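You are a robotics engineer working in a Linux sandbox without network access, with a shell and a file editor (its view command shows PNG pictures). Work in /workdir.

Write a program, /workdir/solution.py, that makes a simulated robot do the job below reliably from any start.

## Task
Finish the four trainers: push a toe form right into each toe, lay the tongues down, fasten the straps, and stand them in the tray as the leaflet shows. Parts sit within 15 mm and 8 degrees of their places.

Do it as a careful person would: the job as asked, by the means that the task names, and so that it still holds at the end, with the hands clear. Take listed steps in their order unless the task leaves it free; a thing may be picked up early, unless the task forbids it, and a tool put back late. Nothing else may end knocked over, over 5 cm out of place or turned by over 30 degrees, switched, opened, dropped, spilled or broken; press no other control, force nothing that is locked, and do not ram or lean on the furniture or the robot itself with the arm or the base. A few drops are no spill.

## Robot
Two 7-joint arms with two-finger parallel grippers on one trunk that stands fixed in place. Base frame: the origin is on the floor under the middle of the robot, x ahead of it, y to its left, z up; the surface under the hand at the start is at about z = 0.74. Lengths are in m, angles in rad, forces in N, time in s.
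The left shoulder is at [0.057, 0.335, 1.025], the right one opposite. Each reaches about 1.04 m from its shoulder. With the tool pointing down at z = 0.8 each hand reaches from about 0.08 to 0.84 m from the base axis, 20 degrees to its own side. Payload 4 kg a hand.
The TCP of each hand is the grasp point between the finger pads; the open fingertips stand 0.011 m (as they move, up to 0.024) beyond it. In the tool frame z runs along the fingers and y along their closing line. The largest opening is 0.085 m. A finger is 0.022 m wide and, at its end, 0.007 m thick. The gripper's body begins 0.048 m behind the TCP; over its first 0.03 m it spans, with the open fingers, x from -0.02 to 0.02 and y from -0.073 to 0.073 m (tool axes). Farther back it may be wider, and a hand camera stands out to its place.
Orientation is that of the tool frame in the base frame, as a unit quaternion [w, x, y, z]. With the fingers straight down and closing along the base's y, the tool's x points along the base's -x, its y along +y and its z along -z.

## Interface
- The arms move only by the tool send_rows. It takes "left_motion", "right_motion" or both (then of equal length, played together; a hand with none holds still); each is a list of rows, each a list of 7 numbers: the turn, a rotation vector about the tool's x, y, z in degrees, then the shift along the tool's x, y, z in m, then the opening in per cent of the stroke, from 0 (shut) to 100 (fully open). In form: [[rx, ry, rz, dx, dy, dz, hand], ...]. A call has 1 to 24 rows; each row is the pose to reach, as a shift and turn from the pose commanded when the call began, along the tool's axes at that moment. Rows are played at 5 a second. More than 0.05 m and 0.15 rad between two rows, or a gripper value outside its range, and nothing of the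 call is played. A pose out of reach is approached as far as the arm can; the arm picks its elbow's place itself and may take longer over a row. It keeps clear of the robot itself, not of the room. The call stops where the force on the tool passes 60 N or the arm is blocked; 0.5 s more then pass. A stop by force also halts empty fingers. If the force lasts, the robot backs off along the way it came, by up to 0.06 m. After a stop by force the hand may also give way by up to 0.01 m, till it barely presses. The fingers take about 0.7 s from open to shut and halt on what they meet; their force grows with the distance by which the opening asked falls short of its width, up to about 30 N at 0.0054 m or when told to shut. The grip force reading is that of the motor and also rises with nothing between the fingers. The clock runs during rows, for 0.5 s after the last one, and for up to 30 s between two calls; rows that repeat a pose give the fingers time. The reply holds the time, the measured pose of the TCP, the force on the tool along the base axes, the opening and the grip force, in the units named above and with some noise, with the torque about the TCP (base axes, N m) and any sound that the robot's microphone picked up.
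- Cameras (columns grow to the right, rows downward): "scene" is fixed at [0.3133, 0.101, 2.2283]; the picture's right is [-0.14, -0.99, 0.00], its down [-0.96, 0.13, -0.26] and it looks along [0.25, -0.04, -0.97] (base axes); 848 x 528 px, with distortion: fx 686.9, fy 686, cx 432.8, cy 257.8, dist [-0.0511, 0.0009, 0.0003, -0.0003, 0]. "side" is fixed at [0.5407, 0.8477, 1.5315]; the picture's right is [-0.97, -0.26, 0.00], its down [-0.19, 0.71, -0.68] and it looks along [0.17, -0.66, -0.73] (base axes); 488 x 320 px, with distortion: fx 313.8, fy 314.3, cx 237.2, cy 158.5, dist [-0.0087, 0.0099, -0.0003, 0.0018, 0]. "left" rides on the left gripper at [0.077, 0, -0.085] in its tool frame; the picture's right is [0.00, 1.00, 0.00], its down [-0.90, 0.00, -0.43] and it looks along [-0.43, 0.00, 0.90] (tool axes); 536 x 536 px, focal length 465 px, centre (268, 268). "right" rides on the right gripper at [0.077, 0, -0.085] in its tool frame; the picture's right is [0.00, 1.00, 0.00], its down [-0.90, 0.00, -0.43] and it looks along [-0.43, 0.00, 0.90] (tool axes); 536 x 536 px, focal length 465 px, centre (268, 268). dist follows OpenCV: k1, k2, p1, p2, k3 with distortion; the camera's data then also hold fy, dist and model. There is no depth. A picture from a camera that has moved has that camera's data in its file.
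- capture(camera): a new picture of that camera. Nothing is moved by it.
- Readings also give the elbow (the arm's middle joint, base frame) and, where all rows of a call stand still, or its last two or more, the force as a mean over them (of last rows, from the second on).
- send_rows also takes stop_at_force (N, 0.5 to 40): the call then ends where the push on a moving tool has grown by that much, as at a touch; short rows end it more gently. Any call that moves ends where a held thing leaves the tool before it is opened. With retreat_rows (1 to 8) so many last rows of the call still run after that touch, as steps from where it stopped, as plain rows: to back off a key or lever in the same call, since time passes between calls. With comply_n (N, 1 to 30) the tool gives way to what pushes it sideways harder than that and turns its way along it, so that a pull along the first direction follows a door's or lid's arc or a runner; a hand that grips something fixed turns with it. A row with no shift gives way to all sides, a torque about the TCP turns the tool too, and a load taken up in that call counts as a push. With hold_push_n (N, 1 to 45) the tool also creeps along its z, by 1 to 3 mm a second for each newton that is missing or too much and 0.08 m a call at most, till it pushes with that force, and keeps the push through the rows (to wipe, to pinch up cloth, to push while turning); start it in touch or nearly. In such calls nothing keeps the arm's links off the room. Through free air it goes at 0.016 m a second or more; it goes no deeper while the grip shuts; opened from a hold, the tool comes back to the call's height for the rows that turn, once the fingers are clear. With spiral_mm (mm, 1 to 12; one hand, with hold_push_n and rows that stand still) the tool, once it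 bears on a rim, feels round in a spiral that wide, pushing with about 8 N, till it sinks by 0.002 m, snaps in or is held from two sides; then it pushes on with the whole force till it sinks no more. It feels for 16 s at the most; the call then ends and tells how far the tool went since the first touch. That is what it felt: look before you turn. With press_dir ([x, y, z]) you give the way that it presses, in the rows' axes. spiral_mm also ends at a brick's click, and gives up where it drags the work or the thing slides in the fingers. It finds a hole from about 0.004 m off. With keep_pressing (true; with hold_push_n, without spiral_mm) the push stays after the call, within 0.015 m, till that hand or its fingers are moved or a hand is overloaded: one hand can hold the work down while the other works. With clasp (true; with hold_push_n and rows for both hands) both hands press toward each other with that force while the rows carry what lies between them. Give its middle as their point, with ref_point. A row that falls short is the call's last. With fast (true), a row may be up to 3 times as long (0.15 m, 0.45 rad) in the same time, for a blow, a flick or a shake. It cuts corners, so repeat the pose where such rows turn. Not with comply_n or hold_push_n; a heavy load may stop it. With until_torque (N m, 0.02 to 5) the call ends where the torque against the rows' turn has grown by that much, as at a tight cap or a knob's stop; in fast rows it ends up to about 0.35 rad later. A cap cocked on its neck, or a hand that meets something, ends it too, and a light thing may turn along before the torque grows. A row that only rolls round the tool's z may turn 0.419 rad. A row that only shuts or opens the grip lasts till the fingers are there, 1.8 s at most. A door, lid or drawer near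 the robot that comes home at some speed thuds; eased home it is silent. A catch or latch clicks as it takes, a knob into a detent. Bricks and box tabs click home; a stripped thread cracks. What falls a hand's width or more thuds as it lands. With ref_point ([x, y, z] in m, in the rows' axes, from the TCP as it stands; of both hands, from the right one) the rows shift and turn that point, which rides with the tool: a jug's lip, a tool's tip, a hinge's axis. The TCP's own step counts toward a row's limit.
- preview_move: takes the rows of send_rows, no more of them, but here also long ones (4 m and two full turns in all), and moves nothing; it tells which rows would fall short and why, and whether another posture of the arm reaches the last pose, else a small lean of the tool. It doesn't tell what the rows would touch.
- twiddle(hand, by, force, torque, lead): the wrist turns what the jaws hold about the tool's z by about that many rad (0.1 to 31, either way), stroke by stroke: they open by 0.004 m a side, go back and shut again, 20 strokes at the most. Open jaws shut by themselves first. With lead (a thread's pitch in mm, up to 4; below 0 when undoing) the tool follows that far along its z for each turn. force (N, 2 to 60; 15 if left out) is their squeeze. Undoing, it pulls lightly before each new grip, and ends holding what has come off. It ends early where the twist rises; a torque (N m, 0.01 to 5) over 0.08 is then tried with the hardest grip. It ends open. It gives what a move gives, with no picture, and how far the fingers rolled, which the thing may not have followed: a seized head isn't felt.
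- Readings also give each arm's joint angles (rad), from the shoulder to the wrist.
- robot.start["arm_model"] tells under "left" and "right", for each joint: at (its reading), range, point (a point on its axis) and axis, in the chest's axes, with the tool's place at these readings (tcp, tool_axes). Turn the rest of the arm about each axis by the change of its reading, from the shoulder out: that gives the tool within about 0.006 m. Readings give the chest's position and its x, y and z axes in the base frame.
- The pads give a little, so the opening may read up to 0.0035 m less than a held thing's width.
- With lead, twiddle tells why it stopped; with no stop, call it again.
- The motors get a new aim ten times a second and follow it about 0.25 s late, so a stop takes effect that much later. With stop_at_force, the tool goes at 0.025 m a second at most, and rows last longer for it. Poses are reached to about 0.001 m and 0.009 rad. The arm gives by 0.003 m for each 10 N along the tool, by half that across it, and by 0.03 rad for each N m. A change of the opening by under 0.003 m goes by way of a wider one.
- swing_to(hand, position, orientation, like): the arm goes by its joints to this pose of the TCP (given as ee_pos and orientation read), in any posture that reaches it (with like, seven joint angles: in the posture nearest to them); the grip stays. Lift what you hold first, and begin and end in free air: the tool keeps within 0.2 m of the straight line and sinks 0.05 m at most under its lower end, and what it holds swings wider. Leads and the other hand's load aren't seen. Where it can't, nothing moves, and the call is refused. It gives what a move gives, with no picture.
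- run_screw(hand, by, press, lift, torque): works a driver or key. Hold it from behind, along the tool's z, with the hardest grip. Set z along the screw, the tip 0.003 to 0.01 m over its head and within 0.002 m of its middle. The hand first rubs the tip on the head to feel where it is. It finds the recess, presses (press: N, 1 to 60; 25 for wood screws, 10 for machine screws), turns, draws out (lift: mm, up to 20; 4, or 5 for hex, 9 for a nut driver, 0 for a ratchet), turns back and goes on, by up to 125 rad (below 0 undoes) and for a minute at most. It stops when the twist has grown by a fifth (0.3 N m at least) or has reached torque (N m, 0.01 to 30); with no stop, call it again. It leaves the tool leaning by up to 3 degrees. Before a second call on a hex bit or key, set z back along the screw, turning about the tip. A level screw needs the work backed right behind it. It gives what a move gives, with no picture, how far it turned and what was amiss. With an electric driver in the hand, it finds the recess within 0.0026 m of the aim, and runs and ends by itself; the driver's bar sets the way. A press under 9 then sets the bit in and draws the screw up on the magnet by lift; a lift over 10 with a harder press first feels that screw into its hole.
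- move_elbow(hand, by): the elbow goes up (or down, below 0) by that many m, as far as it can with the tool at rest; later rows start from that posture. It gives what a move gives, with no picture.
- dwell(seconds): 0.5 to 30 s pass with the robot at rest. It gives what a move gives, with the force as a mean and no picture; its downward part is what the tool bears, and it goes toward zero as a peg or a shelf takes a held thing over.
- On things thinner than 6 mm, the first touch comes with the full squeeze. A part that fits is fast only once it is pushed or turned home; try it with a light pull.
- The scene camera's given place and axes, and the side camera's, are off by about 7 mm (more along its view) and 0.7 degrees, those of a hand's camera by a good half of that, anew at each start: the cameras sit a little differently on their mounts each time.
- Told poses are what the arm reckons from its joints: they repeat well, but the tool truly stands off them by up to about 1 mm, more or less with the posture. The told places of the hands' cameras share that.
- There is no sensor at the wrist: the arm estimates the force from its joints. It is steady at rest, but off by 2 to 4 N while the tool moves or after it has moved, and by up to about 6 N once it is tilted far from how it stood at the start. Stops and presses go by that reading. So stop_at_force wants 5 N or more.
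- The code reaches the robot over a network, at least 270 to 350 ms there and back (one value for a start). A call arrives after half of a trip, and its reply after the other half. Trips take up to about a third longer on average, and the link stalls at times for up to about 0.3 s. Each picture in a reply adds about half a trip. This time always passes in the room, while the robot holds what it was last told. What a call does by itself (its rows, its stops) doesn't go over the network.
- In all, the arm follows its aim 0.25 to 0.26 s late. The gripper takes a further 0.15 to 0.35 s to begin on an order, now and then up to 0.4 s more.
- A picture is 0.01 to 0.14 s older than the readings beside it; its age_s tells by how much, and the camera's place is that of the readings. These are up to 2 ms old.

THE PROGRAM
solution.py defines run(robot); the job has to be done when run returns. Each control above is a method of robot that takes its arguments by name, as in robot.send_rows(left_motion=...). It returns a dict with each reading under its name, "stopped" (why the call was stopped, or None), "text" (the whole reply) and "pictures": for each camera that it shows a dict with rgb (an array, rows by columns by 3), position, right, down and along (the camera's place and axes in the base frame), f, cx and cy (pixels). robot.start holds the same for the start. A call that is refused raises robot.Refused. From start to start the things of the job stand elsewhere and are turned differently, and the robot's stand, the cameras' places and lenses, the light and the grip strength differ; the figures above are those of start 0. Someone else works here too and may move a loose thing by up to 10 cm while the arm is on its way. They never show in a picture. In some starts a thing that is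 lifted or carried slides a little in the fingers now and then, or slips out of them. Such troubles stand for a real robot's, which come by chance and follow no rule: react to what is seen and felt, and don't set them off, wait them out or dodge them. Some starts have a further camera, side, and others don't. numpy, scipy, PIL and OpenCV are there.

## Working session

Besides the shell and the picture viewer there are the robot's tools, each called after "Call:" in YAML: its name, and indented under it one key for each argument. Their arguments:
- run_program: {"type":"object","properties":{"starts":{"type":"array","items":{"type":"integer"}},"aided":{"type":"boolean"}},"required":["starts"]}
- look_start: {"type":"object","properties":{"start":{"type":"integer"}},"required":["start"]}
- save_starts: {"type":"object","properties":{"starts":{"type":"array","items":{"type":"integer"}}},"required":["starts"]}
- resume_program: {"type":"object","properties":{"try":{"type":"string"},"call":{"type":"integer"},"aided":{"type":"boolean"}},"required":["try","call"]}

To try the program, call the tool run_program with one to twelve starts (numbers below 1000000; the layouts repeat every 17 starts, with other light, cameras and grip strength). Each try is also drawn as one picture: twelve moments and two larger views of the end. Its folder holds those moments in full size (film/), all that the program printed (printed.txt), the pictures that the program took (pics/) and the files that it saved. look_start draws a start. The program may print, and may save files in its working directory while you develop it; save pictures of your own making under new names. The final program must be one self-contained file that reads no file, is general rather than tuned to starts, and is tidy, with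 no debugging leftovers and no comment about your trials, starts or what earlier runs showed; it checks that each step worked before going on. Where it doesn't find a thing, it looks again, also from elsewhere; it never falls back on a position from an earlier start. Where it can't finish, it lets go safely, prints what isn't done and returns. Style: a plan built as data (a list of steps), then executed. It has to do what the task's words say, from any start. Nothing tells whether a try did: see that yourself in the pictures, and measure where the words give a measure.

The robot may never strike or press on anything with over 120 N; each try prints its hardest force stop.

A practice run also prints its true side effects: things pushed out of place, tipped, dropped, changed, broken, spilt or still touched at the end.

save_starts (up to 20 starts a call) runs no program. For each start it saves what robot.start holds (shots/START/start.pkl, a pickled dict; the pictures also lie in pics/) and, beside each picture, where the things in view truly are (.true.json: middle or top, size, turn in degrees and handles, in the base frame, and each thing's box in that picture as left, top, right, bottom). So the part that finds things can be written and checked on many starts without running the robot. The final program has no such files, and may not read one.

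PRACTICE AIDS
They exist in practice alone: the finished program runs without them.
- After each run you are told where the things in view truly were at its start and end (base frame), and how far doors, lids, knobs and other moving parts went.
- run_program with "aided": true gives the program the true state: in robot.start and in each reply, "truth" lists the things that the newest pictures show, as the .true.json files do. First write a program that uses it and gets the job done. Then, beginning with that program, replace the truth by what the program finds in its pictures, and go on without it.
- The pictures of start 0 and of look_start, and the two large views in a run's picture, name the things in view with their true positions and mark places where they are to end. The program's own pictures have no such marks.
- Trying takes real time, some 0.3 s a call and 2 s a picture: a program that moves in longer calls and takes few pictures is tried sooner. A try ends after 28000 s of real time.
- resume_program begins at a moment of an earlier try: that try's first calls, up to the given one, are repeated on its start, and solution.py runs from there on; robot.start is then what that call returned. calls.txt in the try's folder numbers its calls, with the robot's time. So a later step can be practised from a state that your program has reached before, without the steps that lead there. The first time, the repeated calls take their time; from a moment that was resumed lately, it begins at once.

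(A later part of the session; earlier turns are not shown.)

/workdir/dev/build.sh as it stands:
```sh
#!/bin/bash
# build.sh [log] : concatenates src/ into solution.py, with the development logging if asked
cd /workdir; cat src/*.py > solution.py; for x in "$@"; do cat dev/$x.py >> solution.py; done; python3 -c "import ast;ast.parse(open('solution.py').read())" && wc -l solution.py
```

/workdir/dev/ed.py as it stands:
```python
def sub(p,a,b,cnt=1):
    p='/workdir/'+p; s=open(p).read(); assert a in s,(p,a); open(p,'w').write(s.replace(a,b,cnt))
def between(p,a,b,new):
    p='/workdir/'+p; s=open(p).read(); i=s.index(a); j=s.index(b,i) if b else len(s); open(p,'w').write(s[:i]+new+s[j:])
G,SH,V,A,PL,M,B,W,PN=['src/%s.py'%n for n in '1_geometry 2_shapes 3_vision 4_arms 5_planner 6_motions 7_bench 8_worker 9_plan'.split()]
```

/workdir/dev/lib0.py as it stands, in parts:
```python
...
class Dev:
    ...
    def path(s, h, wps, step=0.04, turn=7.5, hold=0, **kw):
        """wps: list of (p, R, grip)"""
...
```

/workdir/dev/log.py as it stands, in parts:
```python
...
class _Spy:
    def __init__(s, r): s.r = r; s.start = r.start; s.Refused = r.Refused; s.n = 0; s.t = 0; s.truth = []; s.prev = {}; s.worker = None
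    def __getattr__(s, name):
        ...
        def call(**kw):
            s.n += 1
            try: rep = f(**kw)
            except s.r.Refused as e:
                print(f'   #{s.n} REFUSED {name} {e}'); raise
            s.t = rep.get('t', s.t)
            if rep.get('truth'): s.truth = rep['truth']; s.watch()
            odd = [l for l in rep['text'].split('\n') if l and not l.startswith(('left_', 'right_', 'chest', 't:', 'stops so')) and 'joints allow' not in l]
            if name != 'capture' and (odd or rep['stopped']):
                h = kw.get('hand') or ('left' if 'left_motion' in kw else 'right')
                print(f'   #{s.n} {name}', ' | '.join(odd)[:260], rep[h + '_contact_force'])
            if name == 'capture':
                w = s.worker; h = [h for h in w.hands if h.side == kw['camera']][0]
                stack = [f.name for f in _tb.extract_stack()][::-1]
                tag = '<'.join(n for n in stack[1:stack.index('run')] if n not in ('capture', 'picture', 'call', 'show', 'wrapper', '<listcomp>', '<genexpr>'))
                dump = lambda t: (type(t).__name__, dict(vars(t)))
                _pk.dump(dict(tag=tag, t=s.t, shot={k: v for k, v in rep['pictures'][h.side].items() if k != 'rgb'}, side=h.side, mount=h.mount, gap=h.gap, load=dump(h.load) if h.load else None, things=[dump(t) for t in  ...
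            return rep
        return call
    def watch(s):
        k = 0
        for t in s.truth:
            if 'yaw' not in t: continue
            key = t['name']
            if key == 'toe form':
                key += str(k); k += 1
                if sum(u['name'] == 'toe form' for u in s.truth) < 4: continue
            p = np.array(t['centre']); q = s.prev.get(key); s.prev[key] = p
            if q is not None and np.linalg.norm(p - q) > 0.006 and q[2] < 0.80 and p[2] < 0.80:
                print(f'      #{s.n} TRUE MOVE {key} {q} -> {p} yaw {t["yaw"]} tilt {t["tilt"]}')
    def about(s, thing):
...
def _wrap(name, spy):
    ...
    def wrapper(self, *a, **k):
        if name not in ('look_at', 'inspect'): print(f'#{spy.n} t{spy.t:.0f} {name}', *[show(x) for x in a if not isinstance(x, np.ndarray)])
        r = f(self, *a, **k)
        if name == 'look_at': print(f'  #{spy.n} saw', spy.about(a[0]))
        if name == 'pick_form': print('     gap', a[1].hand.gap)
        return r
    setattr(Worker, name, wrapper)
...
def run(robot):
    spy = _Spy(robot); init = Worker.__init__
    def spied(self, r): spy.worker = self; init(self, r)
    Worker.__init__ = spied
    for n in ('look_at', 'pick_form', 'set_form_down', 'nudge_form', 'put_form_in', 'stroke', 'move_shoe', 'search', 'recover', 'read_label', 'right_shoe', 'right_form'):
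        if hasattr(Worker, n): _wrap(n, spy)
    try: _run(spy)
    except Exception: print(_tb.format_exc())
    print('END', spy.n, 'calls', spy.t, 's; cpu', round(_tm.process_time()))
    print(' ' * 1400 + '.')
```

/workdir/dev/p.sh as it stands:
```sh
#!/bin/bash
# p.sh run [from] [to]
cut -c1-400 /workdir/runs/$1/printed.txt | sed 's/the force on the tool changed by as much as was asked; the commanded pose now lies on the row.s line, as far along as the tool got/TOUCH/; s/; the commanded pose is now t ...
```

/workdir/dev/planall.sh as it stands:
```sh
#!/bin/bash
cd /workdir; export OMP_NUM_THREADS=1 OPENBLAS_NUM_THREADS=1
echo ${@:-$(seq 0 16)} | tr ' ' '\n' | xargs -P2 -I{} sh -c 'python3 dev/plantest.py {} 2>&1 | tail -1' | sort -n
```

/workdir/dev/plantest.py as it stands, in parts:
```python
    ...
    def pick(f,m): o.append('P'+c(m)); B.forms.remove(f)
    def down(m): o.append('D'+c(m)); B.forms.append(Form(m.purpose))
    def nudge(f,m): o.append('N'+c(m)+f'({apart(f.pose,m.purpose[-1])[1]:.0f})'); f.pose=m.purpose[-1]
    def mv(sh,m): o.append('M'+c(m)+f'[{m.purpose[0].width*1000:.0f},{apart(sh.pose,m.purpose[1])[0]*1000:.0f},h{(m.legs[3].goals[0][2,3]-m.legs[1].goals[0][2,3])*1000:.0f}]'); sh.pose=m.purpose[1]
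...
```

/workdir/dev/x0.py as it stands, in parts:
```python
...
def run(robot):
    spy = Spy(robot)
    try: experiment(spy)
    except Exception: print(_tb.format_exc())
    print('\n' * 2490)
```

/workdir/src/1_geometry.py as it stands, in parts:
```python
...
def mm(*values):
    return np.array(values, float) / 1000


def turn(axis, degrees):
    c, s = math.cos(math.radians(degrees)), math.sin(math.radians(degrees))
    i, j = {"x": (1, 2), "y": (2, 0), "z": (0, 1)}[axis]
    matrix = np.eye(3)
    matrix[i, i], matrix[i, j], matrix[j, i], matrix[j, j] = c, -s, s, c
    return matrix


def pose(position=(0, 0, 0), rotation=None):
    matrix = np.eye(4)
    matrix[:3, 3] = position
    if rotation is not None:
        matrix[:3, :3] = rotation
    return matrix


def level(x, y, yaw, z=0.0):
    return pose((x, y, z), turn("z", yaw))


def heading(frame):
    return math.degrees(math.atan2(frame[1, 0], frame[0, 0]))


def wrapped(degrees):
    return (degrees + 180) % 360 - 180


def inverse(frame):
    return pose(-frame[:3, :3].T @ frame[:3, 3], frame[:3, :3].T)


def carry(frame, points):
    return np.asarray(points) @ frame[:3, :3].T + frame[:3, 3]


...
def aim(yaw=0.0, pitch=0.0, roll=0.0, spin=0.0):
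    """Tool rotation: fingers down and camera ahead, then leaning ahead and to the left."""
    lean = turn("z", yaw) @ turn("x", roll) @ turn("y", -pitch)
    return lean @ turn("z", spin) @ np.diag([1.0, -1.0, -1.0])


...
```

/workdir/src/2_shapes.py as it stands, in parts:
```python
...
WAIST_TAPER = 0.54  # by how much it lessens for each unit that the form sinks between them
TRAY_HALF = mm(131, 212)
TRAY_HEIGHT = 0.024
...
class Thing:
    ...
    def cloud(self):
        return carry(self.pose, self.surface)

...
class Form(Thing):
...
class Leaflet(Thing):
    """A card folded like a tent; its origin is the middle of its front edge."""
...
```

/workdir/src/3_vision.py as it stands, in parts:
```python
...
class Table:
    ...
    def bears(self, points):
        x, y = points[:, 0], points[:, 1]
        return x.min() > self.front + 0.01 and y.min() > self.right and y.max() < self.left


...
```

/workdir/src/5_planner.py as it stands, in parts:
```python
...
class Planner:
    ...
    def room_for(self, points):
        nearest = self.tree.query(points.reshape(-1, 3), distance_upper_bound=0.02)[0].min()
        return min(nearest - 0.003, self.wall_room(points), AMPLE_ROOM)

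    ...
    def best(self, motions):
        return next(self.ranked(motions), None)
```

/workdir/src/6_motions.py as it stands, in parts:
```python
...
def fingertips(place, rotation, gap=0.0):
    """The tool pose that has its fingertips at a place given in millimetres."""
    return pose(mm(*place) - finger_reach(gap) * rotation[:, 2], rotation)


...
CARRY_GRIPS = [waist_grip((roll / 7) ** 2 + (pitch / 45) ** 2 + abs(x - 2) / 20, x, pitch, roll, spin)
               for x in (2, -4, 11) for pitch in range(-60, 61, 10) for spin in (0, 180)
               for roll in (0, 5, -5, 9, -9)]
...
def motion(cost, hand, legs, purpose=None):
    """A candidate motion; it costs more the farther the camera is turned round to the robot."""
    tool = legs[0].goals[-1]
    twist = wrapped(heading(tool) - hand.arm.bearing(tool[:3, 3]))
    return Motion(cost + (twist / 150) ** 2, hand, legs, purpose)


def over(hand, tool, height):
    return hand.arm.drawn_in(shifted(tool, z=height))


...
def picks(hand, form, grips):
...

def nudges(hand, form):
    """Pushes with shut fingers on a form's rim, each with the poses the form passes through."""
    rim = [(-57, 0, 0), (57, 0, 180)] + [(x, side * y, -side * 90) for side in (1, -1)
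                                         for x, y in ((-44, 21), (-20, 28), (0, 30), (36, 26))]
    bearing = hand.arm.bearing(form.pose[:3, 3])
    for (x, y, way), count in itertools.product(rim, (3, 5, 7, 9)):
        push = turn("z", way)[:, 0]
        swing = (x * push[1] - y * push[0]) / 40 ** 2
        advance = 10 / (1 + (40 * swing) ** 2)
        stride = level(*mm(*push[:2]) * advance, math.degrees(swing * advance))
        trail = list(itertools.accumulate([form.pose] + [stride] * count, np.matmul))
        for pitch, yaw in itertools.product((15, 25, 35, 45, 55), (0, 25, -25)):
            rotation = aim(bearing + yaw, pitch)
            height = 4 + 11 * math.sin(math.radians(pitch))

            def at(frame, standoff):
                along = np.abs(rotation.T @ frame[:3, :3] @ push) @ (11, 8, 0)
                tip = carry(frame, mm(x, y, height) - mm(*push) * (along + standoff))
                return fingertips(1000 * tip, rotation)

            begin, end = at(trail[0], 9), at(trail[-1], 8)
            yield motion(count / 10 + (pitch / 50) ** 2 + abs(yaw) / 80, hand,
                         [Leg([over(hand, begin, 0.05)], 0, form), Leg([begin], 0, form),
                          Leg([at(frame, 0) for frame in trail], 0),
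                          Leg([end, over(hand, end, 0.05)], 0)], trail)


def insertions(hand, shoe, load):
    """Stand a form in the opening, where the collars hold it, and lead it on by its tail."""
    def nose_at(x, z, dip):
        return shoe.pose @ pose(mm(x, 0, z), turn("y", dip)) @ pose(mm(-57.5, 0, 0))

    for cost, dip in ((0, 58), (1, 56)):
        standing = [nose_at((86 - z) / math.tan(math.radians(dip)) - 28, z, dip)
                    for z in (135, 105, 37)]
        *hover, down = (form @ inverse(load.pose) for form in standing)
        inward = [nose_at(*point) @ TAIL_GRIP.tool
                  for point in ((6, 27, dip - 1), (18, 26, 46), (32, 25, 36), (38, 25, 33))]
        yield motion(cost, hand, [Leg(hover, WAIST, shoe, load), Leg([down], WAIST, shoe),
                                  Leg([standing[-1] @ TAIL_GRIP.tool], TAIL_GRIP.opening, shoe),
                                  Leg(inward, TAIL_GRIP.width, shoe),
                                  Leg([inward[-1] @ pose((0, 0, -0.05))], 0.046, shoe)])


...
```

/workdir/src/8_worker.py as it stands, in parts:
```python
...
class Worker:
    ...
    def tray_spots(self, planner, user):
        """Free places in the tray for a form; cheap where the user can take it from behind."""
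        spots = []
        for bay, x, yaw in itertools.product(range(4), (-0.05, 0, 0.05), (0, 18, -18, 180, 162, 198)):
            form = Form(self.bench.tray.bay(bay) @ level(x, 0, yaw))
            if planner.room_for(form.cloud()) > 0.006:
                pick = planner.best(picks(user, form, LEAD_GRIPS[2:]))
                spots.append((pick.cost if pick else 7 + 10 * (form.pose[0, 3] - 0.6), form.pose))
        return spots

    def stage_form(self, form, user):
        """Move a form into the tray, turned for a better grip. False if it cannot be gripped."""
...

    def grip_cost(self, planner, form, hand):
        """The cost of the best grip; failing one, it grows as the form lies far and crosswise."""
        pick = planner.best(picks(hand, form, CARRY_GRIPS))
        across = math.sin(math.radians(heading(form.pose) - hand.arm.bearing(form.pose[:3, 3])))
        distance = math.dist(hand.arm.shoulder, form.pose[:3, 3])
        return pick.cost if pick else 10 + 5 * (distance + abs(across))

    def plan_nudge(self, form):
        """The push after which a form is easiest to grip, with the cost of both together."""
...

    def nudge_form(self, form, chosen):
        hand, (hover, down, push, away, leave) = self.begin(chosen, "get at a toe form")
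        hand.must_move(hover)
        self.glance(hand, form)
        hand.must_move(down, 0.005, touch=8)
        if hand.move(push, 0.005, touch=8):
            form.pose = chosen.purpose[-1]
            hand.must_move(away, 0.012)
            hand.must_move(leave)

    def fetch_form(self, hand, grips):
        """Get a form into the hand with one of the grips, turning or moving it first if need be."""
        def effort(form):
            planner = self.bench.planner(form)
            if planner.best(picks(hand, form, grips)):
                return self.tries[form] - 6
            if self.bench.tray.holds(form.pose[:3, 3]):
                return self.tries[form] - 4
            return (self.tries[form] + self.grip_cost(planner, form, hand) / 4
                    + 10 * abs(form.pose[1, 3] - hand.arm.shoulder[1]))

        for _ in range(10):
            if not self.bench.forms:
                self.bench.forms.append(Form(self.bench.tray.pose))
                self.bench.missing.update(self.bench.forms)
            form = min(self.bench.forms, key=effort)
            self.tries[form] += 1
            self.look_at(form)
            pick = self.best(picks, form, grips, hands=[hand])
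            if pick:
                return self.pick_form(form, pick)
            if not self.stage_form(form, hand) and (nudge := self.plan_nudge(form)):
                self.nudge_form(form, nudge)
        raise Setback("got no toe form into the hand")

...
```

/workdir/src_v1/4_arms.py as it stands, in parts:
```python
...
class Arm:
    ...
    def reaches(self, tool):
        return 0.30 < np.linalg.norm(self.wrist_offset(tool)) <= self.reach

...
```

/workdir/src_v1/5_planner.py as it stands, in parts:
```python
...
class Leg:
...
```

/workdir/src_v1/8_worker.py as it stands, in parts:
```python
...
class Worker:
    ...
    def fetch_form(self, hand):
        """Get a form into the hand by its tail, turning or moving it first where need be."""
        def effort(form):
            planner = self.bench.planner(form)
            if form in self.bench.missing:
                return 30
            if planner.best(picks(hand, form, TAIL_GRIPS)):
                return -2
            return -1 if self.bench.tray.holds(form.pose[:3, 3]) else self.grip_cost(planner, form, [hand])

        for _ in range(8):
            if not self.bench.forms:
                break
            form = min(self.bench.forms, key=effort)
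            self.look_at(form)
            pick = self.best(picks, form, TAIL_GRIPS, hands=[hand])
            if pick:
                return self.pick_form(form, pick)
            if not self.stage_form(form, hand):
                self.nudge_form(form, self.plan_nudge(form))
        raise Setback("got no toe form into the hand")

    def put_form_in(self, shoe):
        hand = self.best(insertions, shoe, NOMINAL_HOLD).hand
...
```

```bash
cd /workdir && python3 - <<'EOF'
import sys; sys.path.insert(0,'dev')
from ed import *
between(M,"def nudges(","def insertions(",'''def slides(form):
    """How a form can be pushed about: (spot and direction of the push, the poses it passes)."""
    rim = [(-57, 0, 0), (51, 0, 180)] + [
        (x, side * y, -side * way) for side in (1, -1) for x, y, way in
        ((-54, 13, 50), (-44, 18, 75), (-28, 22, 85), (0, 26, 90), (28, 23, 100), (38, 19, 115),
         (45, 12, 135))]
    for (x, y, way), count in itertools.product(rim, (2, 4, 6, 8)):
        push = turn("z", way)[:, 0]
        swing = (x * push[1] - y * push[0]) / FORM_SPREAD ** 2
        advance = 10 / (1 + (FORM_SPREAD * swing) ** 2)
        stride = level(*mm(*push[:2]) * advance, math.degrees(swing * advance))
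        yield level(*mm(x, y), way), list(itertools.accumulate([form.pose] + [stride] * count,
                                                               np.matmul))


def nudges(hand, spot, trail):
    """Shut fingers push at a spot on a form, so that it passes through the trail of poses."""
    bearing = hand.arm.bearing(trail[0][:3, 3])
    push = (trail[0] @ spot)[:3, 0]
    for pitch, yaw in itertools.product((14, 20, 26, 32, 38, 45, 54), (0, 20, -20, 40, -40)):
        rotation = aim(bearing + yaw, pitch)
        height = 4 + 11 * math.sin(math.radians(pitch))
        bulk = np.abs(push @ rotation) @ (11, 7, 0)

        def at(frame, standoff):
            return fingertips(1000 * carry(frame @ spot, mm(-bulk - standoff, 0, height)), rotation)

        begin, end = at(trail[0], 8), at(trail[-1], 8)
        if push @ rotation[:, 2] > -0.1 and hand.arm.reaches(end):
            yield motion(len(trail) / 10 + (pitch / 50) ** 2 + abs(yaw) / 80, hand,
                         [Leg([over(hand, begin, 0.05)], 0), Leg([begin], 0),
                          Leg([at(frame, 0) for frame in trail], 0),
                          Leg([end, over(hand, end, 0.05)], 0)], trail[-1])


''')
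sub(SH,'TRAY_HALF =','FORM_SPREAD = 40  # mm from its middle at which a form bears on the table, on the whole\nTRAY_HALF =')
between(W,"    def grip_cost(","    def nudge_form(",'''    def plan_nudge(self, form, depth):
        """The first of so many pushes after which a form can be gripped, with the cost of it all."""
        planner = self.bench.planner(form)
        hand = min(self.hands, key=lambda hand: math.dist(hand.arm.shoulder, form.pose[:3, 3]))
        room = min(planner.room_for(form.cloud()), 0.004)

        def onward(at, pushes):
            if not pushes:
                return planner.best(picks(hand, at, CARRY_GRIPS))
            options = []
            for spot, trail in slides(at):
                swept = np.vstack([Form(frame).cloud() for frame in trail[1:]])
                if (planner.room_for(swept) >= room and self.bench.table.bears(swept)
                        and (push := planner.best(nudges(hand, spot, trail)))
                        and (rest := onward(Form(trail[-1]), pushes - 1))):
                    options.append(replace(push, cost=0.5 * push.cost + rest.cost))
            return min(options, key=lambda option: option.cost, default=None)

        return onward(form, depth)

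''')
sub(W,"form.pose = chosen.purpose[-1]","form.pose = chosen.purpose")
sub(W,'''            return (self.tries[form] + self.grip_cost(planner, form, hand) / 4
                    + 10 * abs(form.pose[1, 3] - hand.arm.shoulder[1]))
''','''            pick = planner.best(picks(hand, form, CARRY_GRIPS))
            other_side = abs(form.pose[1, 3] - hand.arm.shoulder[1]) > 0.35
            return self.tries[form] + (pick.cost / 4 if pick else 2) + 5 * other_side
''')
sub(W,'''            if not self.stage_form(form, hand) and (nudge := self.plan_nudge(form)):
                self.nudge_form(form, nudge)
''','''            if not self.stage_form(form, hand):
                nudge = self.plan_nudge(form, 1) or self.plan_nudge(form, 2)
                if nudge:
                    self.nudge_form(form, nudge)
''')
sub(W,"(0, 18, -18, 180, 162, 198)","range(0, 360, 15)")
sub('dev/plantest.py','m.purpose[-1]','m.purpose',2)
sub('dev/plantest.py',"    o=[];","    B.leaflet=Leaflet(pickle.load(open('/workdir/dev/leaflets.pkl','rb'))[s]); B.leaflet.pose[0,3]=max(B.leaflet.pose[0,3],0.915)\n    o=[];")
EOF
dev/planall.sh
```

```text
0 Pl0.3 Dl3.2 Pl1.7 | Pl1.5 | Nr1.3(37) Pr2.2 | Nr1.6(57) Pr0.9 Dr7.7 Pl0.8 Dl2.1 Pr1.1 | Mr1.3[73,390,h125] Mr1.1[73,147,h40] Ml2.0[73,418,h125] Ml1.1[73,168,h40] 10s 0s
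1 Pl1.6 Dl1.5 Pl1.3 | Nl2.2(12) Nl1.9(28) Pl1.1 | Pr0.0 | Nr2.4(50) Pr0.4 | Mr1.3[73,407,h125] Mr1.1[73,130,h40] Ml2.1[73,414,h125] Ml1.1[73,123,h40] 13s 0s
2 Pl0.5 Dl1.5 Pl1.2 | Nl1.1(42) Pl0.6 Dl3.4 Pl1.8 | Pr0.0 | Nr0.9(42) Pr2.7 | Mr1.4[73,414,h125] Mr1.1[73,142,h40] Ml2.1[73,406,h125] Ml1.1[73,141,h40] 10s 0s
3 Pl2.5 Dl7.6 Pr0.5 Dr2.7 Pl1.4 | Nl1.2(50) Pl0.1 | Pr1.4 Dr3.4 Pr1.8 | Nr1.4(28) Pr2.2 | Mr1.3[73,394,h125] Mr1.1[73,127,h40] Ml2.0[73,451,h125] Ml1.1[73,159,h40] 9s 0s
4 Pl0.2 | Nl2.7(50) Pl2.2 | Nr1.5(50) Pr0.6 Dr1.2 Pr1.1 | Nr1.2(42) Pr0.5 Dr7.7 Pl0.7 Dl2.1 Pr1.1 | Mr1.5[73,356,h125] Mr1.1[73,140,h40] Ml2.1[73,448,h125] Ml1.1[73,136,h40] 12s 0s
5 Pl0.0 | Nl3.2(37) Pl1.7 Dl1.1 Pl1.1 | Nr2.2(38) Pr2.7 | Nr1.2(57) Pr0.5 Dr7.9 Pl0.7 Dl2.2 Pr1.1 | Mr1.4[73,406,h125] Mr1.1[73,149,h40] Ml2.0[73,356,h125] Ml1.1[73,126,h40] 11s 0s
6 Nl3.9(28) Pl2.5 Dl8.4 Pl1.0 Dl2.4 Pl1.3 | Nl2.4(0) Nl1.8(43) Pl1.1 Dl8.3 Pr1.1 Dr2.4 Pl1.5 | Pr0.7 | Nr2.6(40) Nr1.8(50) Pr0.3 | Mr1.4[73,369,h125] Mr1.1[73,137,h40] Ml2.0[73,387,h125] Ml1.1[73,121,h40] 54s 0s
7 Pl1.7 | Nl3.2(50) Pl1.3 Dl1.6 Pl1.2 | Pr0.7 | Nr1.1(25) Pr0.6 Dr7.7 Pl0.7 Dl2.1 Pr1.1 | Mr0.4[73,252,h40] Ml1.4[73,208,h35] Mr1.7[73,378,h40] Ml1.7[73,104,h35] Ml1.4[73,448,h125] Mr1.4[73,0,h35] Ml3.1[73,464,h125] 10s 3s
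8 Pl0.4 Dl7.9 Pr0.8 Dr2.4 Pl1.5 | Nl2.2(57) Pl1.6 Dl8.2 Pr0.8 Dr2.4 Pl1.5 | Pr0.3 | Nr2.5(12) Nr1.9(28) Pr2.2 | Mr1.5[73,387,h125] Mr1.1[73,129,h40] Ml2.1[73,415,h125] Ml1.1[73,143,h40] 16s 0s
9 Pl0.6 Dl3.3 Pl1.8 | Nl1.0(56) Pl0.4 Dl3.1 Pl1.8 | Nr1.1(53) Pr0.3 | Nr1.2(43) Pr0.6 Dr3.3 Pr1.8 | Mr1.3[73,370,h125] Mr1.1[73,125,h40] Ml2.2[73,486,h125] Ml1.1[73,141,h40] 14s 0s
10 Pl0.8 Dl8.3 Pl0.8 Dl3.4 Pl1.7 | Nl2.4(50) Pl0.2 | Pr1.1 Dr7.9 Pl0.7 Dl2.2 Pr1.1 | Nr3.6(40) Pr1.9 Dr1.1 Pr1.1 | Mr1.4[73,403,h125] Mr1.1[73,158,h40] Ml2.4[73,432,h125] Ml1.1[73,135,h40] 13s 0s
11 Pl3.3 Dl1.5 Pl1.4 | Nl1.2(56) Pl0.5 Dl3.4 Pl1.8 | Nr1.0(56) Pr0.4 Dr3.1 Pr1.8 | Nr1.8(53) Pr0.1 | Mr1.3[73,385,h125] Mr1.1[73,150,h40] Ml2.0[73,375,h125] Ml1.1[73,136,h40] 13s 0s
12 Pl0.5 Dl3.3 Pl1.8 | Nl1.1(42) Pl3.1 | Nr1.2(56) Pr1.0 Dr3.6 Pr1.8 | Mr3.5[8,60,h0] Nr1.9(40) Pr0.3 | Mr1.3[73,386,h125] Mr1.1[73,170,h40] Ml2.0[73,410,h125] Ml1.1[73,147,h40] 15s 0s
13 Pl0.5 Dl8.0 Pr0.9 Dr2.5 Pl1.5 | Nl2.5(42) Pl1.5 Dl8.0 Pr0.9 Dr2.5 Pl1.5 | Pr0.9 Dr8.4 Pl0.8 Dl2.4 Pr1.4 | Nr1.5(56) Pr2.3 Dr2.9 Pr1.7 | Mr1.4[73,367,h125] Mr1.1[73,145,h40] Ml2.0[73,389,h125] Ml1.1[73,133,h40] 15s 0s
14 Nl1.4(25) Pl0.9 Dl7.6 Pr1.6 Dr2.8 Pl1.5 | Nl1.0(56) Pl0.3 Dl3.2 Pl1.7 | Nr1.0(37) Pr0.5 | Mr0.5[73,30,h8] Nr1.5(53) Pr0.9 Dr1.7 Pr1.4 | Mr1.4[73,367,h125] Mr1.1[73,125,h40] Ml2.0[73,415,h125] Ml1.1[73,149,h40] 20s 0s
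15 Pl0.5 Dl3.4 Pl1.8 | Pl1.4 Dl4.2 Pl1.8 | Pr0.2 | Mr0.1[73,30,h8] Pr0.2 | Ml2.3[73,447,h40] Mr2.9[73,497,h40] Ml2.3[73,448,h125] Ml2.9[73,472,h125] 7s 1s
16 Pl4.5 Dl1.4 Pl1.1 | Nl1.2(56) Pl1.1 Dl3.8 Pl1.7 | Nr1.6(37) Pr0.2 | Nr3.4(43) Pr2.4 Dr7.5 Pl0.8 Dl2.1 Pr1.1 | Mr1.3[73,396,h125] Mr1.1[73,156,h40] Ml2.0[73,434,h125] Ml1.1[73,148,h40] 12s 0s
```

```bash
cd /workdir && python3 - <<'EOF'
import sys; sys.path.insert(0,'dev')
from ed import *
L='dev/log.py'
sub(L,"            if name == 'capture':\n","""            if name != 'capture' and s.worker and s.truth and hasattr(s.worker, 'bench'): s.detail(name, kw, rep)
            if name == 'capture':
""")
sub(L,"    def watch(s):","""    def detail(s, name, kw, rep):
        side = kw.get('hand') or ('left' if 'left_motion' in kw else 'right'); h = [h for h in s.worker.hands if h.side == side][0]
        w, x, y, z = rep[side + '_orientation']; T = pose(rep[side + '_ee_pos'], Rotation.from_quat((x, y, z, w)).as_matrix())
        stack = [f for f in _tb.extract_stack() if hasattr(Worker, f.name)]
        out = f'#{s.n} t{s.t:.0f} {stack[-1].name}:{stack[-1].lineno} {side[0]} {np.round(T[:3,3],3)} g{1000*rep[side + "_finger_gap"]:.1f} F{rep[side + "_contact_force"]}'
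        near = sorted((t for t in s.truth if 'yaw' in t and t['name'] != 'pair tray'), key=lambda t: math.dist(t['centre'], T[:3, 3]))
        if h.load:
            want = 'toe form' if isinstance(h.load, Form) else str(h.load); P = T @ h.load.pose
            t = [t for t in near if t['name'] == want]
            if t:
                t = t[0]; off = np.round(1000 * carry(inverse(P), t['centre']) - (0, 0, 20 if want == 'toe form' else 53)); tilt = t['tilt'] - math.degrees(math.acos(min(1, P[2, 2])))
                out += f' inhand {off} dtilt {tilt:.0f} dyaw {wrapped(t["yaw"] + 90 - heading(P)):.0f}'
                key = np.r_[off, tilt / 2]
                if getattr(s, 'hold', (None,))[0] is not h.load: s.hold = (h.load, np.zeros(4))
                if np.abs(key - s.hold[1]).max() > 4: print('      INHAND', out); s.hold = (h.load, key)
        shoe = [t for t in near if t['name'].endswith('trainer')]
        if shoe and math.dist(shoe[0]['centre'], T[:3, 3]) < 0.16:
            k = [k for k in s.worker.bench.shoes if str(k) == shoe[0]['name']]
            if k: out += ' | ' + s.about(k[0])
        open('detail.txt', 'a').write(out + '\\n')
    def watch(s):""")
sub(L,"        if name == 'pick_form': print('     gap', a[1].hand.gap)\n","""        if name == 'inspect': print('       state', a[0].shortfall, int(a[0].tongue_down), int(a[0].strapped))
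        if name == 'recover':
            spy.setbacks = getattr(spy, '__dict__').get('setbacks', 0) + 1
            if spy.setbacks > 9: raise RuntimeError('too many setbacks')
""")
sub(L,"('look_at', 'pick_form'","('look_at', 'inspect', 'pick_form'")
sub(L,"print(' ' * 1400 + '.')","print('\\n' * 2490)")
sub(L,"and q[2] < 0.80 and p[2] < 0.80:","and q[2] < 0.80 and p[2] < 0.80 and not any(h.load and math.dist(h.pose[:3, 3], q) < 0.07 for h in s.worker.hands):")
sub('dev/p.sh',"grep -v '^ *\\.$'","grep -v '^ *\\.*$' | perl -0pe 's/\\n +state/ =/g'")
EOF
dev/build.sh log
```

```text
1904 solution.py
```

Call:
run_program:
  starts: [1,12]
  aided: true

```text
start 1: the program ran to its end; ended at 90 s after 28 calls; force stops 0; side effects: fin navy l form is still touched; picture: runs/017_start1/film.png
truly, at the start (base frame, m): pair tray middle [0.701, 0.094, 0.752], turned -90.0 degrees; blue left trainer middle [0.72, 0.372, 0.793], turned -90.0 degrees; toe form middle [0.903, 0.505, 0.76], turned -29.0 degrees; blue right trainer middle [0.707, 0.56, 0.793], turned -49.0 degrees; toe form middle [0.909, 0.247, 0.76], turned -178.0 degrees; green left trainer middle [0.682, -0.365, 0.793], turned -78.0 degrees; toe form middle [0.887, -0.142, 0.76], turned 0.0 degrees; green right trainer middle [0.693, -0.192, 0.793], turned -86.0 degrees; toe form middle [1.007, -0.321, 0.76], turned -75.0 degrees; green right strap end middle [0.69, -0.114, 0.88], turned to 68.8 degrees (shut 0.0, open 70.0); green right inner collar middle [0.656, -0.167, 0.812], turned to -0.0 degrees (shut 0.0, open 28.0); green right strap middle [0.691, -0.132, 0.824], turned to 86.0 degrees (shut 0.0, open 88.0); green right outer collar middle [0.66, -0.223,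 0.812], turned to -0.0 degrees (shut 0.0, open 28.0); green right tongue middle [0.717, -0.191, 0.845], turned to 60.0 degrees (shut 0.0, open 75.0); blue left strap end middle [0.722, 0.294, 0.88], turned to 68.8 degrees (shut 0.0, open 70.0); blue left inner collar middle [0.685, 0.344, 0.812], turned to -0.0 degrees (shut 0.0, open 28.0)
truly, at the end (base frame, m): pair tray middle [0.701, 0.094, 0.752], turned -90.0 degrees; blue left trainer middle [0.72, 0.372, 0.793], turned -90.0 degrees; toe form middle [0.9, 0.507, 0.808], turned -29.0 degrees; blue right trainer middle [0.707, 0.56, 0.793], turned -49.0 degrees; toe form middle [0.909, 0.247, 0.76], turned -178.0 degrees; green left trainer middle [0.682, -0.365, 0.793], turned -78.0 degrees; toe form middle [0.887, -0.142, 0.76], turned 0.0 degrees; green right trainer middle [0.693, -0.192, 0.793], turned -86.0 degrees; toe form middle [1.007, -0.321, 0.76], turned -75.0 degrees; blue right tongue middle [0.725, 0.576, 0.845], turned to 60.0 degrees (shut 0.0, open 75.0); blue right outer collar middle [0.7, 0.516, 0.812], turned to -0.0 degrees (shut 0.0, open 28.0); blue left tongue middle [0.744, 0.372, 0.845], turned to 60.0 degrees (shut 0.0, open 75.0); blue left outer collar middle [0.685, 0.401, 0.812], turned to -0.0 degrees (shut 0.0, open 28.0); blue right inner collar middle [0.662, 0.558, 0.812], turned to -0.0 degrees (shut 0.0, open 28.0); blue right strap middle [0.67, 0.607, 0.824], turned to 86.0 degrees (shut 0.0, open 88.0); blue left strap middle [0.722, 0.312, 0.824], turned to 86.0 degrees (shut 0.0, open 88.0)
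truly, parts that move: green right strap end turns from 0 (shut) to 70 (open) degrees: 68.8 at the start, 68.8 to 68.8 on the way, 68.8 at the end; green right inner collar turns from 0 (shut) to 28 (open) degrees: -0 at the start, -0 to -0 on the way, -0 at the end; green right strap turns from 0 (shut) to 88 (open) degrees: 86 at the start, 86 to 86 on the way, 86 at the end; green right outer collar turns from 0 (shut) to 28 (open) degrees: -0 at the start, -0 to -0 on the way, -0 at the end; green right tongue turns from 0 (shut) to 75 (open) degrees: 60 at the start, 60 to 60 on the way, 60 at the end; blue left strap end turns from 0 (shut) to 70 (open) degrees: 68.8 at the start, 68.8 to 68.8 on the way, 68.8 at the end; blue left inner collar turns from 0 (shut) to 28 (open) degrees: -0 at the start, -0 to -0 on the way, -0 at the end; blue left strap turns from 0 (shut) to 88 (open) degrees: 86 at the start, 86 to 86 on the way, 86 at the end
; cpu 16

start 12: the program ran to its end; ended at 90 s after 31 calls; force stops 0; side effects: fin navy l form is still touched; picture: runs/017_start12/film.png
truly, at the start (base frame, m): pair tray middle [0.648, 0.081, 0.752], turned -86.0 degrees; blue left trainer middle [0.633, 0.384, 0.793], turned -89.0 degrees; toe form middle [0.895, 0.481, 0.76], turned 95.0 degrees; blue right trainer middle [0.655, 0.543, 0.793], turned -81.0 degrees; toe form middle [0.843, 0.291, 0.76], turned 179.0 degrees; green left trainer middle [0.665, -0.417, 0.793], turned -62.0 degrees; toe form middle [0.877, -0.185, 0.76], turned -175.0 degrees; green right trainer middle [0.661, -0.245, 0.793], turned -91.0 degrees; toe form middle [0.851, -0.359, 0.76], turned 174.0 degrees; green right strap end middle [0.666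, -0.168, 0.88], turned to 68.8 degrees (shut 0.0, open 70.0); blue left strap end middle [0.638, 0.307, 0.88], turned to 68.8 degrees (shut 0.0, open 70.0); green right inner collar middle [0.627, -0.217, 0.812], turned to -0.0 degrees (shut 0.0, open 28.0); green right strap middle [0.665, -0.186, 0.824], turned to 86.0 degrees (shut 0.0, open 88.0); blue left inner collar middle [0.599, 0.356, 0.812], turned to -0.0 degrees (shut 0.0, open 28.0); green right tongue middle [0.685, -0.247, 0.845], turned to 60.0 degrees (shut 0.0, open 75.0); green right outer collar middle [0.626, -0.274, 0.812], turned to -0.0 degrees (shut 0.0, open 28.0)
truly, at the end (base frame, m): pair tray middle [0.648, 0.081, 0.752], turned -86.0 degrees; blue left trainer middle [0.633, 0.384, 0.793], turned -89.0 degrees; toe form middle [0.895, 0.481, 0.81], turned 95.0 degrees; blue right trainer middle [0.655, 0.543, 0.793], turned -81.0 degrees; toe form middle [0.843, 0.291, 0.76], turned 179.0 degrees; green left trainer middle [0.665, -0.417, 0.793], turned -62.0 degrees; toe form middle [0.877, -0.185, 0.76], turned -175.0 degrees; green right trainer middle [0.661, -0.245, 0.793], turned -91.0 degrees; toe form middle [0.851, -0.359, 0.76], turned 174.0 degrees; blue right tongue middle [0.678, 0.546, 0.845], turned to 60.0 degrees (shut 0.0, open 75.0); blue left tongue middle [0.656, 0.386, 0.845], turned to 60.0 degrees (shut 0.0, open 75.0); blue right outer collar middle [0.625, 0.508, 0.812], turned to -0.0 degrees (shut 0.0, open 28.0); blue right strap middle [0.648, 0.602, 0.824], turned to 86.0 degrees (shut 0.0, open 88.0); blue right inner collar middle [0.616, 0.564, 0.812], turned to -0.0 degrees (shut 0.0, open 28.0); blue right strap end middle [0.645, 0.619, 0.88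], turned to 68.8 degrees (shut 0.0, open 70.0); blue left strap middle [0.637, 0.325, 0.824], turned to 86.0 degrees (shut 0.0, open 88.0)
truly, parts that move: green right strap end turns from 0 (shut) to 70 (open) degrees: 68.8 at the start, 68.8 to 68.8 on the way, 68.8 at the end; blue left strap end turns from 0 (shut) to 70 (open) degrees: 68.8 at the start, 68.8 to 68.8 on the way, 68.8 at the end; green right inner collar turns from 0 (shut) to 28 (open) degrees: -0 at the start, -0 to -0 on the way, -0 at the end; green right strap turns from 0 (shut) to 88 (open) degrees: 86 at the start, 86 to 86 on the way, 86 at the end; blue left inner collar turns from 0 (shut) to 28 (open) degrees: -0 at the start, -0 to -0 on the way, -0 at the end; green right tongue turns from 0 (shut) to 75 (open) degrees: 60 at the start, 60 to 60 on the way, 60 at the end; green right outer collar turns from 0 (shut) to 28 (open) degrees: -0 at the start, -0 to -0 on the way, -0 at the end; blue left strap turns from 0 (shut) to 88 (open) degrees: 86 at the start, 86 to 86 on the way, 86 at the end
; cpu 17
```

```bash
cd /workdir; dev/p.sh 017_start1 | tail -12
```

```text
dev/p.sh: line 3: perl: command not found
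```

```bash
cd /workdir && sed -i "s#perl -0pe 's/\\\\n +state/ =/g'#sed -z 's/\\\\n *state/ =/g'#" dev/p.sh; dev/p.sh 017_start1 | tail -8
```

```text
  File "solution.py", line 1824, in call
    if name != 'capture' and s.worker and s.truth and hasattr(s.worker, 'bench'): s.detail(name, kw, rep)
                                                                                  ~~~~~~~~^^^^^^^^^^^^^^^
  File "solution.py", line 1846, in detail
    if getattr(s, 'hold', (None,))[0] is not h.load: s.hold = (h.load, np.zeros(4))
       ~~~~~~~~~~~~~~~~~~~~~~~~~~~^^^
TypeError: 'function' object is not subscriptable
END 28 calls 89.8 s; cpu 16
```

```bash
cd /workdir && python3 - <<'EOF'
import sys; sys.path.insert(0,'dev')
from ed import *
L='dev/log.py'
sub(L,"getattr(s, 'hold', (None,))[0]","s.hold[0]")
sub(L,"s.worker = None","s.worker = None; s.hold = (None,); s.setbacks = 0")
sub(L,"getattr(spy, '__dict__').get('setbacks', 0) + 1","spy.setbacks + 1")
sub(L,"hasattr(s.worker, 'bench'): s.detail(name, kw, rep)","hasattr(s.worker, 'bench'):\n                try: s.detail(name, kw, rep)\n                except Exception as e: print('LOG', repr(e))")
EOF
dev/build.sh log; python3 -m pyflakes solution.py 2>&1 | head
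```

```text
1906 solution.py
python3.13: No module named pyflakes
```

Call:
run_program:
  starts: [1,12]
  aided: true

```text
start 1: the program ran to its end; ended at 1267 s after 553 calls; force stops 0; side effects: none; picture: runs/018_start1/film.png
truly, at the start (base frame, m): pair tray middle [0.701, 0.094, 0.752], turned -90.0 degrees; blue left trainer middle [0.72, 0.372, 0.793], turned -90.0 degrees; toe form middle [0.903, 0.505, 0.76], turned -29.0 degrees; blue right trainer middle [0.707, 0.56, 0.793], turned -49.0 degrees; toe form middle [0.909, 0.247, 0.76], turned -178.0 degrees; green left trainer middle [0.682, -0.365, 0.793], turned -78.0 degrees; toe form middle [0.887, -0.142, 0.76], turned 0.0 degrees; green right trainer middle [0.693, -0.192, 0.793], turned -86.0 degrees; toe form middle [1.007, -0.321, 0.76], turned -75.0 degrees; green right strap end middle [0.69, -0.114, 0.88], turned to 68.8 degrees (shut 0.0, open 70.0); green right inner collar middle [0.656, -0.167, 0.812], turned to -0.0 degrees (shut 0.0, open 28.0); green right strap middle [0.691, -0.132, 0.824], turned to 86.0 degrees (shut 0.0, open 88.0); green right outer collar middle [0.66, -0.223, 0.812], turned to -0.0 degrees (shut 0.0, open 28.0); green right tongue middle [0.717, -0.191, 0.845], turned to 60.0 degrees (shut 0.0, open 75.0); blue left strap end middle [0.722, 0.294, 0.88], turned to 68.8 degrees (shut 0.0, open 70.0); blue left inner collar middle [0.685, 0.344, 0.812], turned to -0.0 degrees (shut 0.0, open 28.0)
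truly, at the end (base frame, m): pair tray middle [0.701, 0.094, 0.752], turned -90.0 degrees; blue left trainer middle [0.72, 0.371, 0.793], turned -90.0 degrees; toe form middle [0.688, 0.543, 0.798], turned -56.0 degrees; blue right trainer middle [0.697, 0.552, 0.793], turned -56.0 degrees; toe form middle [0.695, -0.197, 0.782], turned -89.0 degrees; green left trainer middle [0.688, -0.4, 0.793], turned -78.0 degrees; toe form middle [0.679, -0.394, 0.818], turned -60.0 degrees; green right trainer middle [0.681, -0.195, 0.793], turned -91.0 degrees; toe form middle [0.708, 0.367, 0.81], turned -107.0 degrees; green left tongue middle [0.712, -0.394, 0.845], turned to 61.5 degrees (shut 0.0, open 75.0); green left strap end middle [0.707, -0.478, 0.878], turned to 70.4 degrees (shut 0.0, open 70.0); green left outer collar middle [0.647, -0.376, 0.813], turned to 9.4 degrees (shut 0.0, open 28.0); green left inner collar middle [0.66, -0.435, 0.813], turned to 5.1 degrees (shut 0.0, open 28.0); green left strap middle [0.703, -0.458, 0.824], turned to 88.0 degrees (shut 0.0, open 88.0); green right outer collar middle [0.646, -0.224, 0.812], turned to -0.0 degrees (shut 0.0, open 28.0); green right tongue middle [0.704, -0.196, 0.845], turned to 59.5 degrees (shut 0.0, open 75.0)
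truly, parts that move: green right strap end turns from 0 (shut) to 70 (open) degrees: 68.8 at the start, 68.8 to 70.4 on the way, 70.4 at the end; green right inner collar turns from 0 (shut) to 28 (open) degrees: -0 at the start, -0 to 13.3 on the way, -0 at the end; green right strap turns from 0 (shut) to 88 (open) degrees: 86 at the start, 86 to 88 on the way, 88 at the end; green right outer collar turns from 0 (shut) to 28 (open) degrees: -0 at the start, -0 to 10.5 on the way, -0 at the end; green right tongue turns from 0 (shut) to 75 (open) degrees: 60 at the start, 59.5 to 60 on the way, 59.5 at the end; blue left strap end turns from 0 (shut) to 70 (open) degrees: 68.8 at the start, 68.8 to 69.4 on the way, 69.4 at the end; blue left inner collar turns from 0 (shut) to 28 (open) degrees: -0 at the start, -0 to 13.2 on the way, 6.9 at the end; blue left strap turns from 0 (shut) to 88 (open) degrees: 86 at the start, 86 to 86.8 on the way, 86.8 at the end
; cpu 89

start 12: the program ran to its end; ended at 886 s after 365 calls; force stops 0; side effects: none; picture: runs/018_start12/film.png
truly, at the start (base frame, m): pair tray middle [0.648, 0.081, 0.752], turned -86.0 degrees; blue left trainer middle [0.633, 0.384, 0.793], turned -89.0 degrees; toe form middle [0.895, 0.481, 0.76], turned 95.0 degrees; blue right trainer middle [0.655, 0.543, 0.793], turned -81.0 degrees; toe form middle [0.843, 0.291, 0.76], turned 179.0 degrees; green left trainer middle [0.665, -0.417, 0.793], turned -62.0 degrees; toe form middle [0.877, -0.185, 0.76], turned -175.0 degrees; green right trainer middle [0.661, -0.245, 0.793], turned -91.0 degrees; toe form middle [0.851, -0.359, 0.76], turned 174.0 degrees; green right strap end middle [0.666, -0.168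, 0.88], turned to 68.8 degrees (shut 0.0, open 70.0); blue left strap end middle [0.638, 0.307, 0.88], turned to 68.8 degrees (shut 0.0, open 70.0); green right inner collar middle [0.627, -0.217, 0.812], turned to -0.0 degrees (shut 0.0, open 28.0); green right strap middle [0.665, -0.186, 0.824], turned to 86.0 degrees (shut 0.0, open 88.0); blue left inner collar middle [0.599, 0.356, 0.812], turned to -0.0 degrees (shut 0.0, open 28.0); green right tongue middle [0.685, -0.247, 0.845], turned to 60.0 degrees (shut 0.0, open 75.0); green right outer collar middle [0.626, -0.274, 0.812], turned to -0.0 degrees (shut 0.0, open 28.0)
truly, at the end (base frame, m): pair tray middle [0.648, 0.081, 0.752], turned -86.0 degrees; blue left trainer middle [0.653, 0.384, 0.793], turned -88.0 degrees; toe form middle [0.787, 0.566, 0.783], turned -78.0 degrees; blue right trainer middle [0.738, 0.554, 0.793], turned -77.0 degrees; toe form middle [0.704, 0.386, 0.783], turned -88.0 degrees; green left trainer middle [0.663, -0.39, 0.793], turned -88.0 degrees; toe form middle [0.597, 0.125, 0.756], turned -102.0 degrees; green right trainer middle [0.661, -0.245, 0.793], turned -91.0 degrees; toe form middle [0.851, -0.359, 0.76], turned 174.0 degrees; blue left strap end middle [0.659, 0.306, 0.879], turned to 69.6 degrees (shut 0.0, open 70.0); blue left strap middle [0.658, 0.325, 0.824], turned to 86.9 degrees (shut 0.0, open 88.0); blue left inner collar middle [0.619, 0.355, 0.812], turned to -0.0 degrees (shut 0.0, open 28.0); blue left tongue middle [0.676, 0.386, 0.845], turned to 59.9 degrees (shut 0.0, open 75.0); green right strap end middle [0.666, -0.168, 0.88], turned to 68.8 degrees (shut 0.0, open 70.0); blue left outer collar middle [0.617, 0.412, 0.812],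 turned to -0.0 degrees (shut 0.0, open 28.0); green left strap end middle [0.668, -0.461, 0.882], turned to 66.2 degrees (shut 0.0, open 70.0)
truly, parts that move: green right strap end turns from 0 (shut) to 70 (open) degrees: 68.8 at the start, 68.8 to 68.8 on the way, 68.8 at the end; blue left strap end turns from 0 (shut) to 70 (open) degrees: 68.8 at the start, 68.8 to 69.6 on the way, 69.6 at the end; green right inner collar turns from 0 (shut) to 28 (open) degrees: -0 at the start, -0 to -0 on the way, -0 at the end; green right strap turns from 0 (shut) to 88 (open) degrees: 86 at the start, 86 to 86 on the way, 86 at the end; blue left inner collar turns from 0 (shut) to 28 (open) degrees: -0 at the start, -0 to 12.7 on the way, -0 at the end; green right tongue turns from 0 (shut) to 75 (open) degrees: 60 at the start, 60 to 60 on the way, 60 at the end; green right outer collar turns from 0 (shut) to 28 (open) degrees: -0 at the start, -0 to -0 on the way, -0 at the end; blue left strap turns from 0 (shut) to 88 (open) degrees: 86 at the start, 86 to 86.9 on the way, 86.9 at the end
; cpu 95
```

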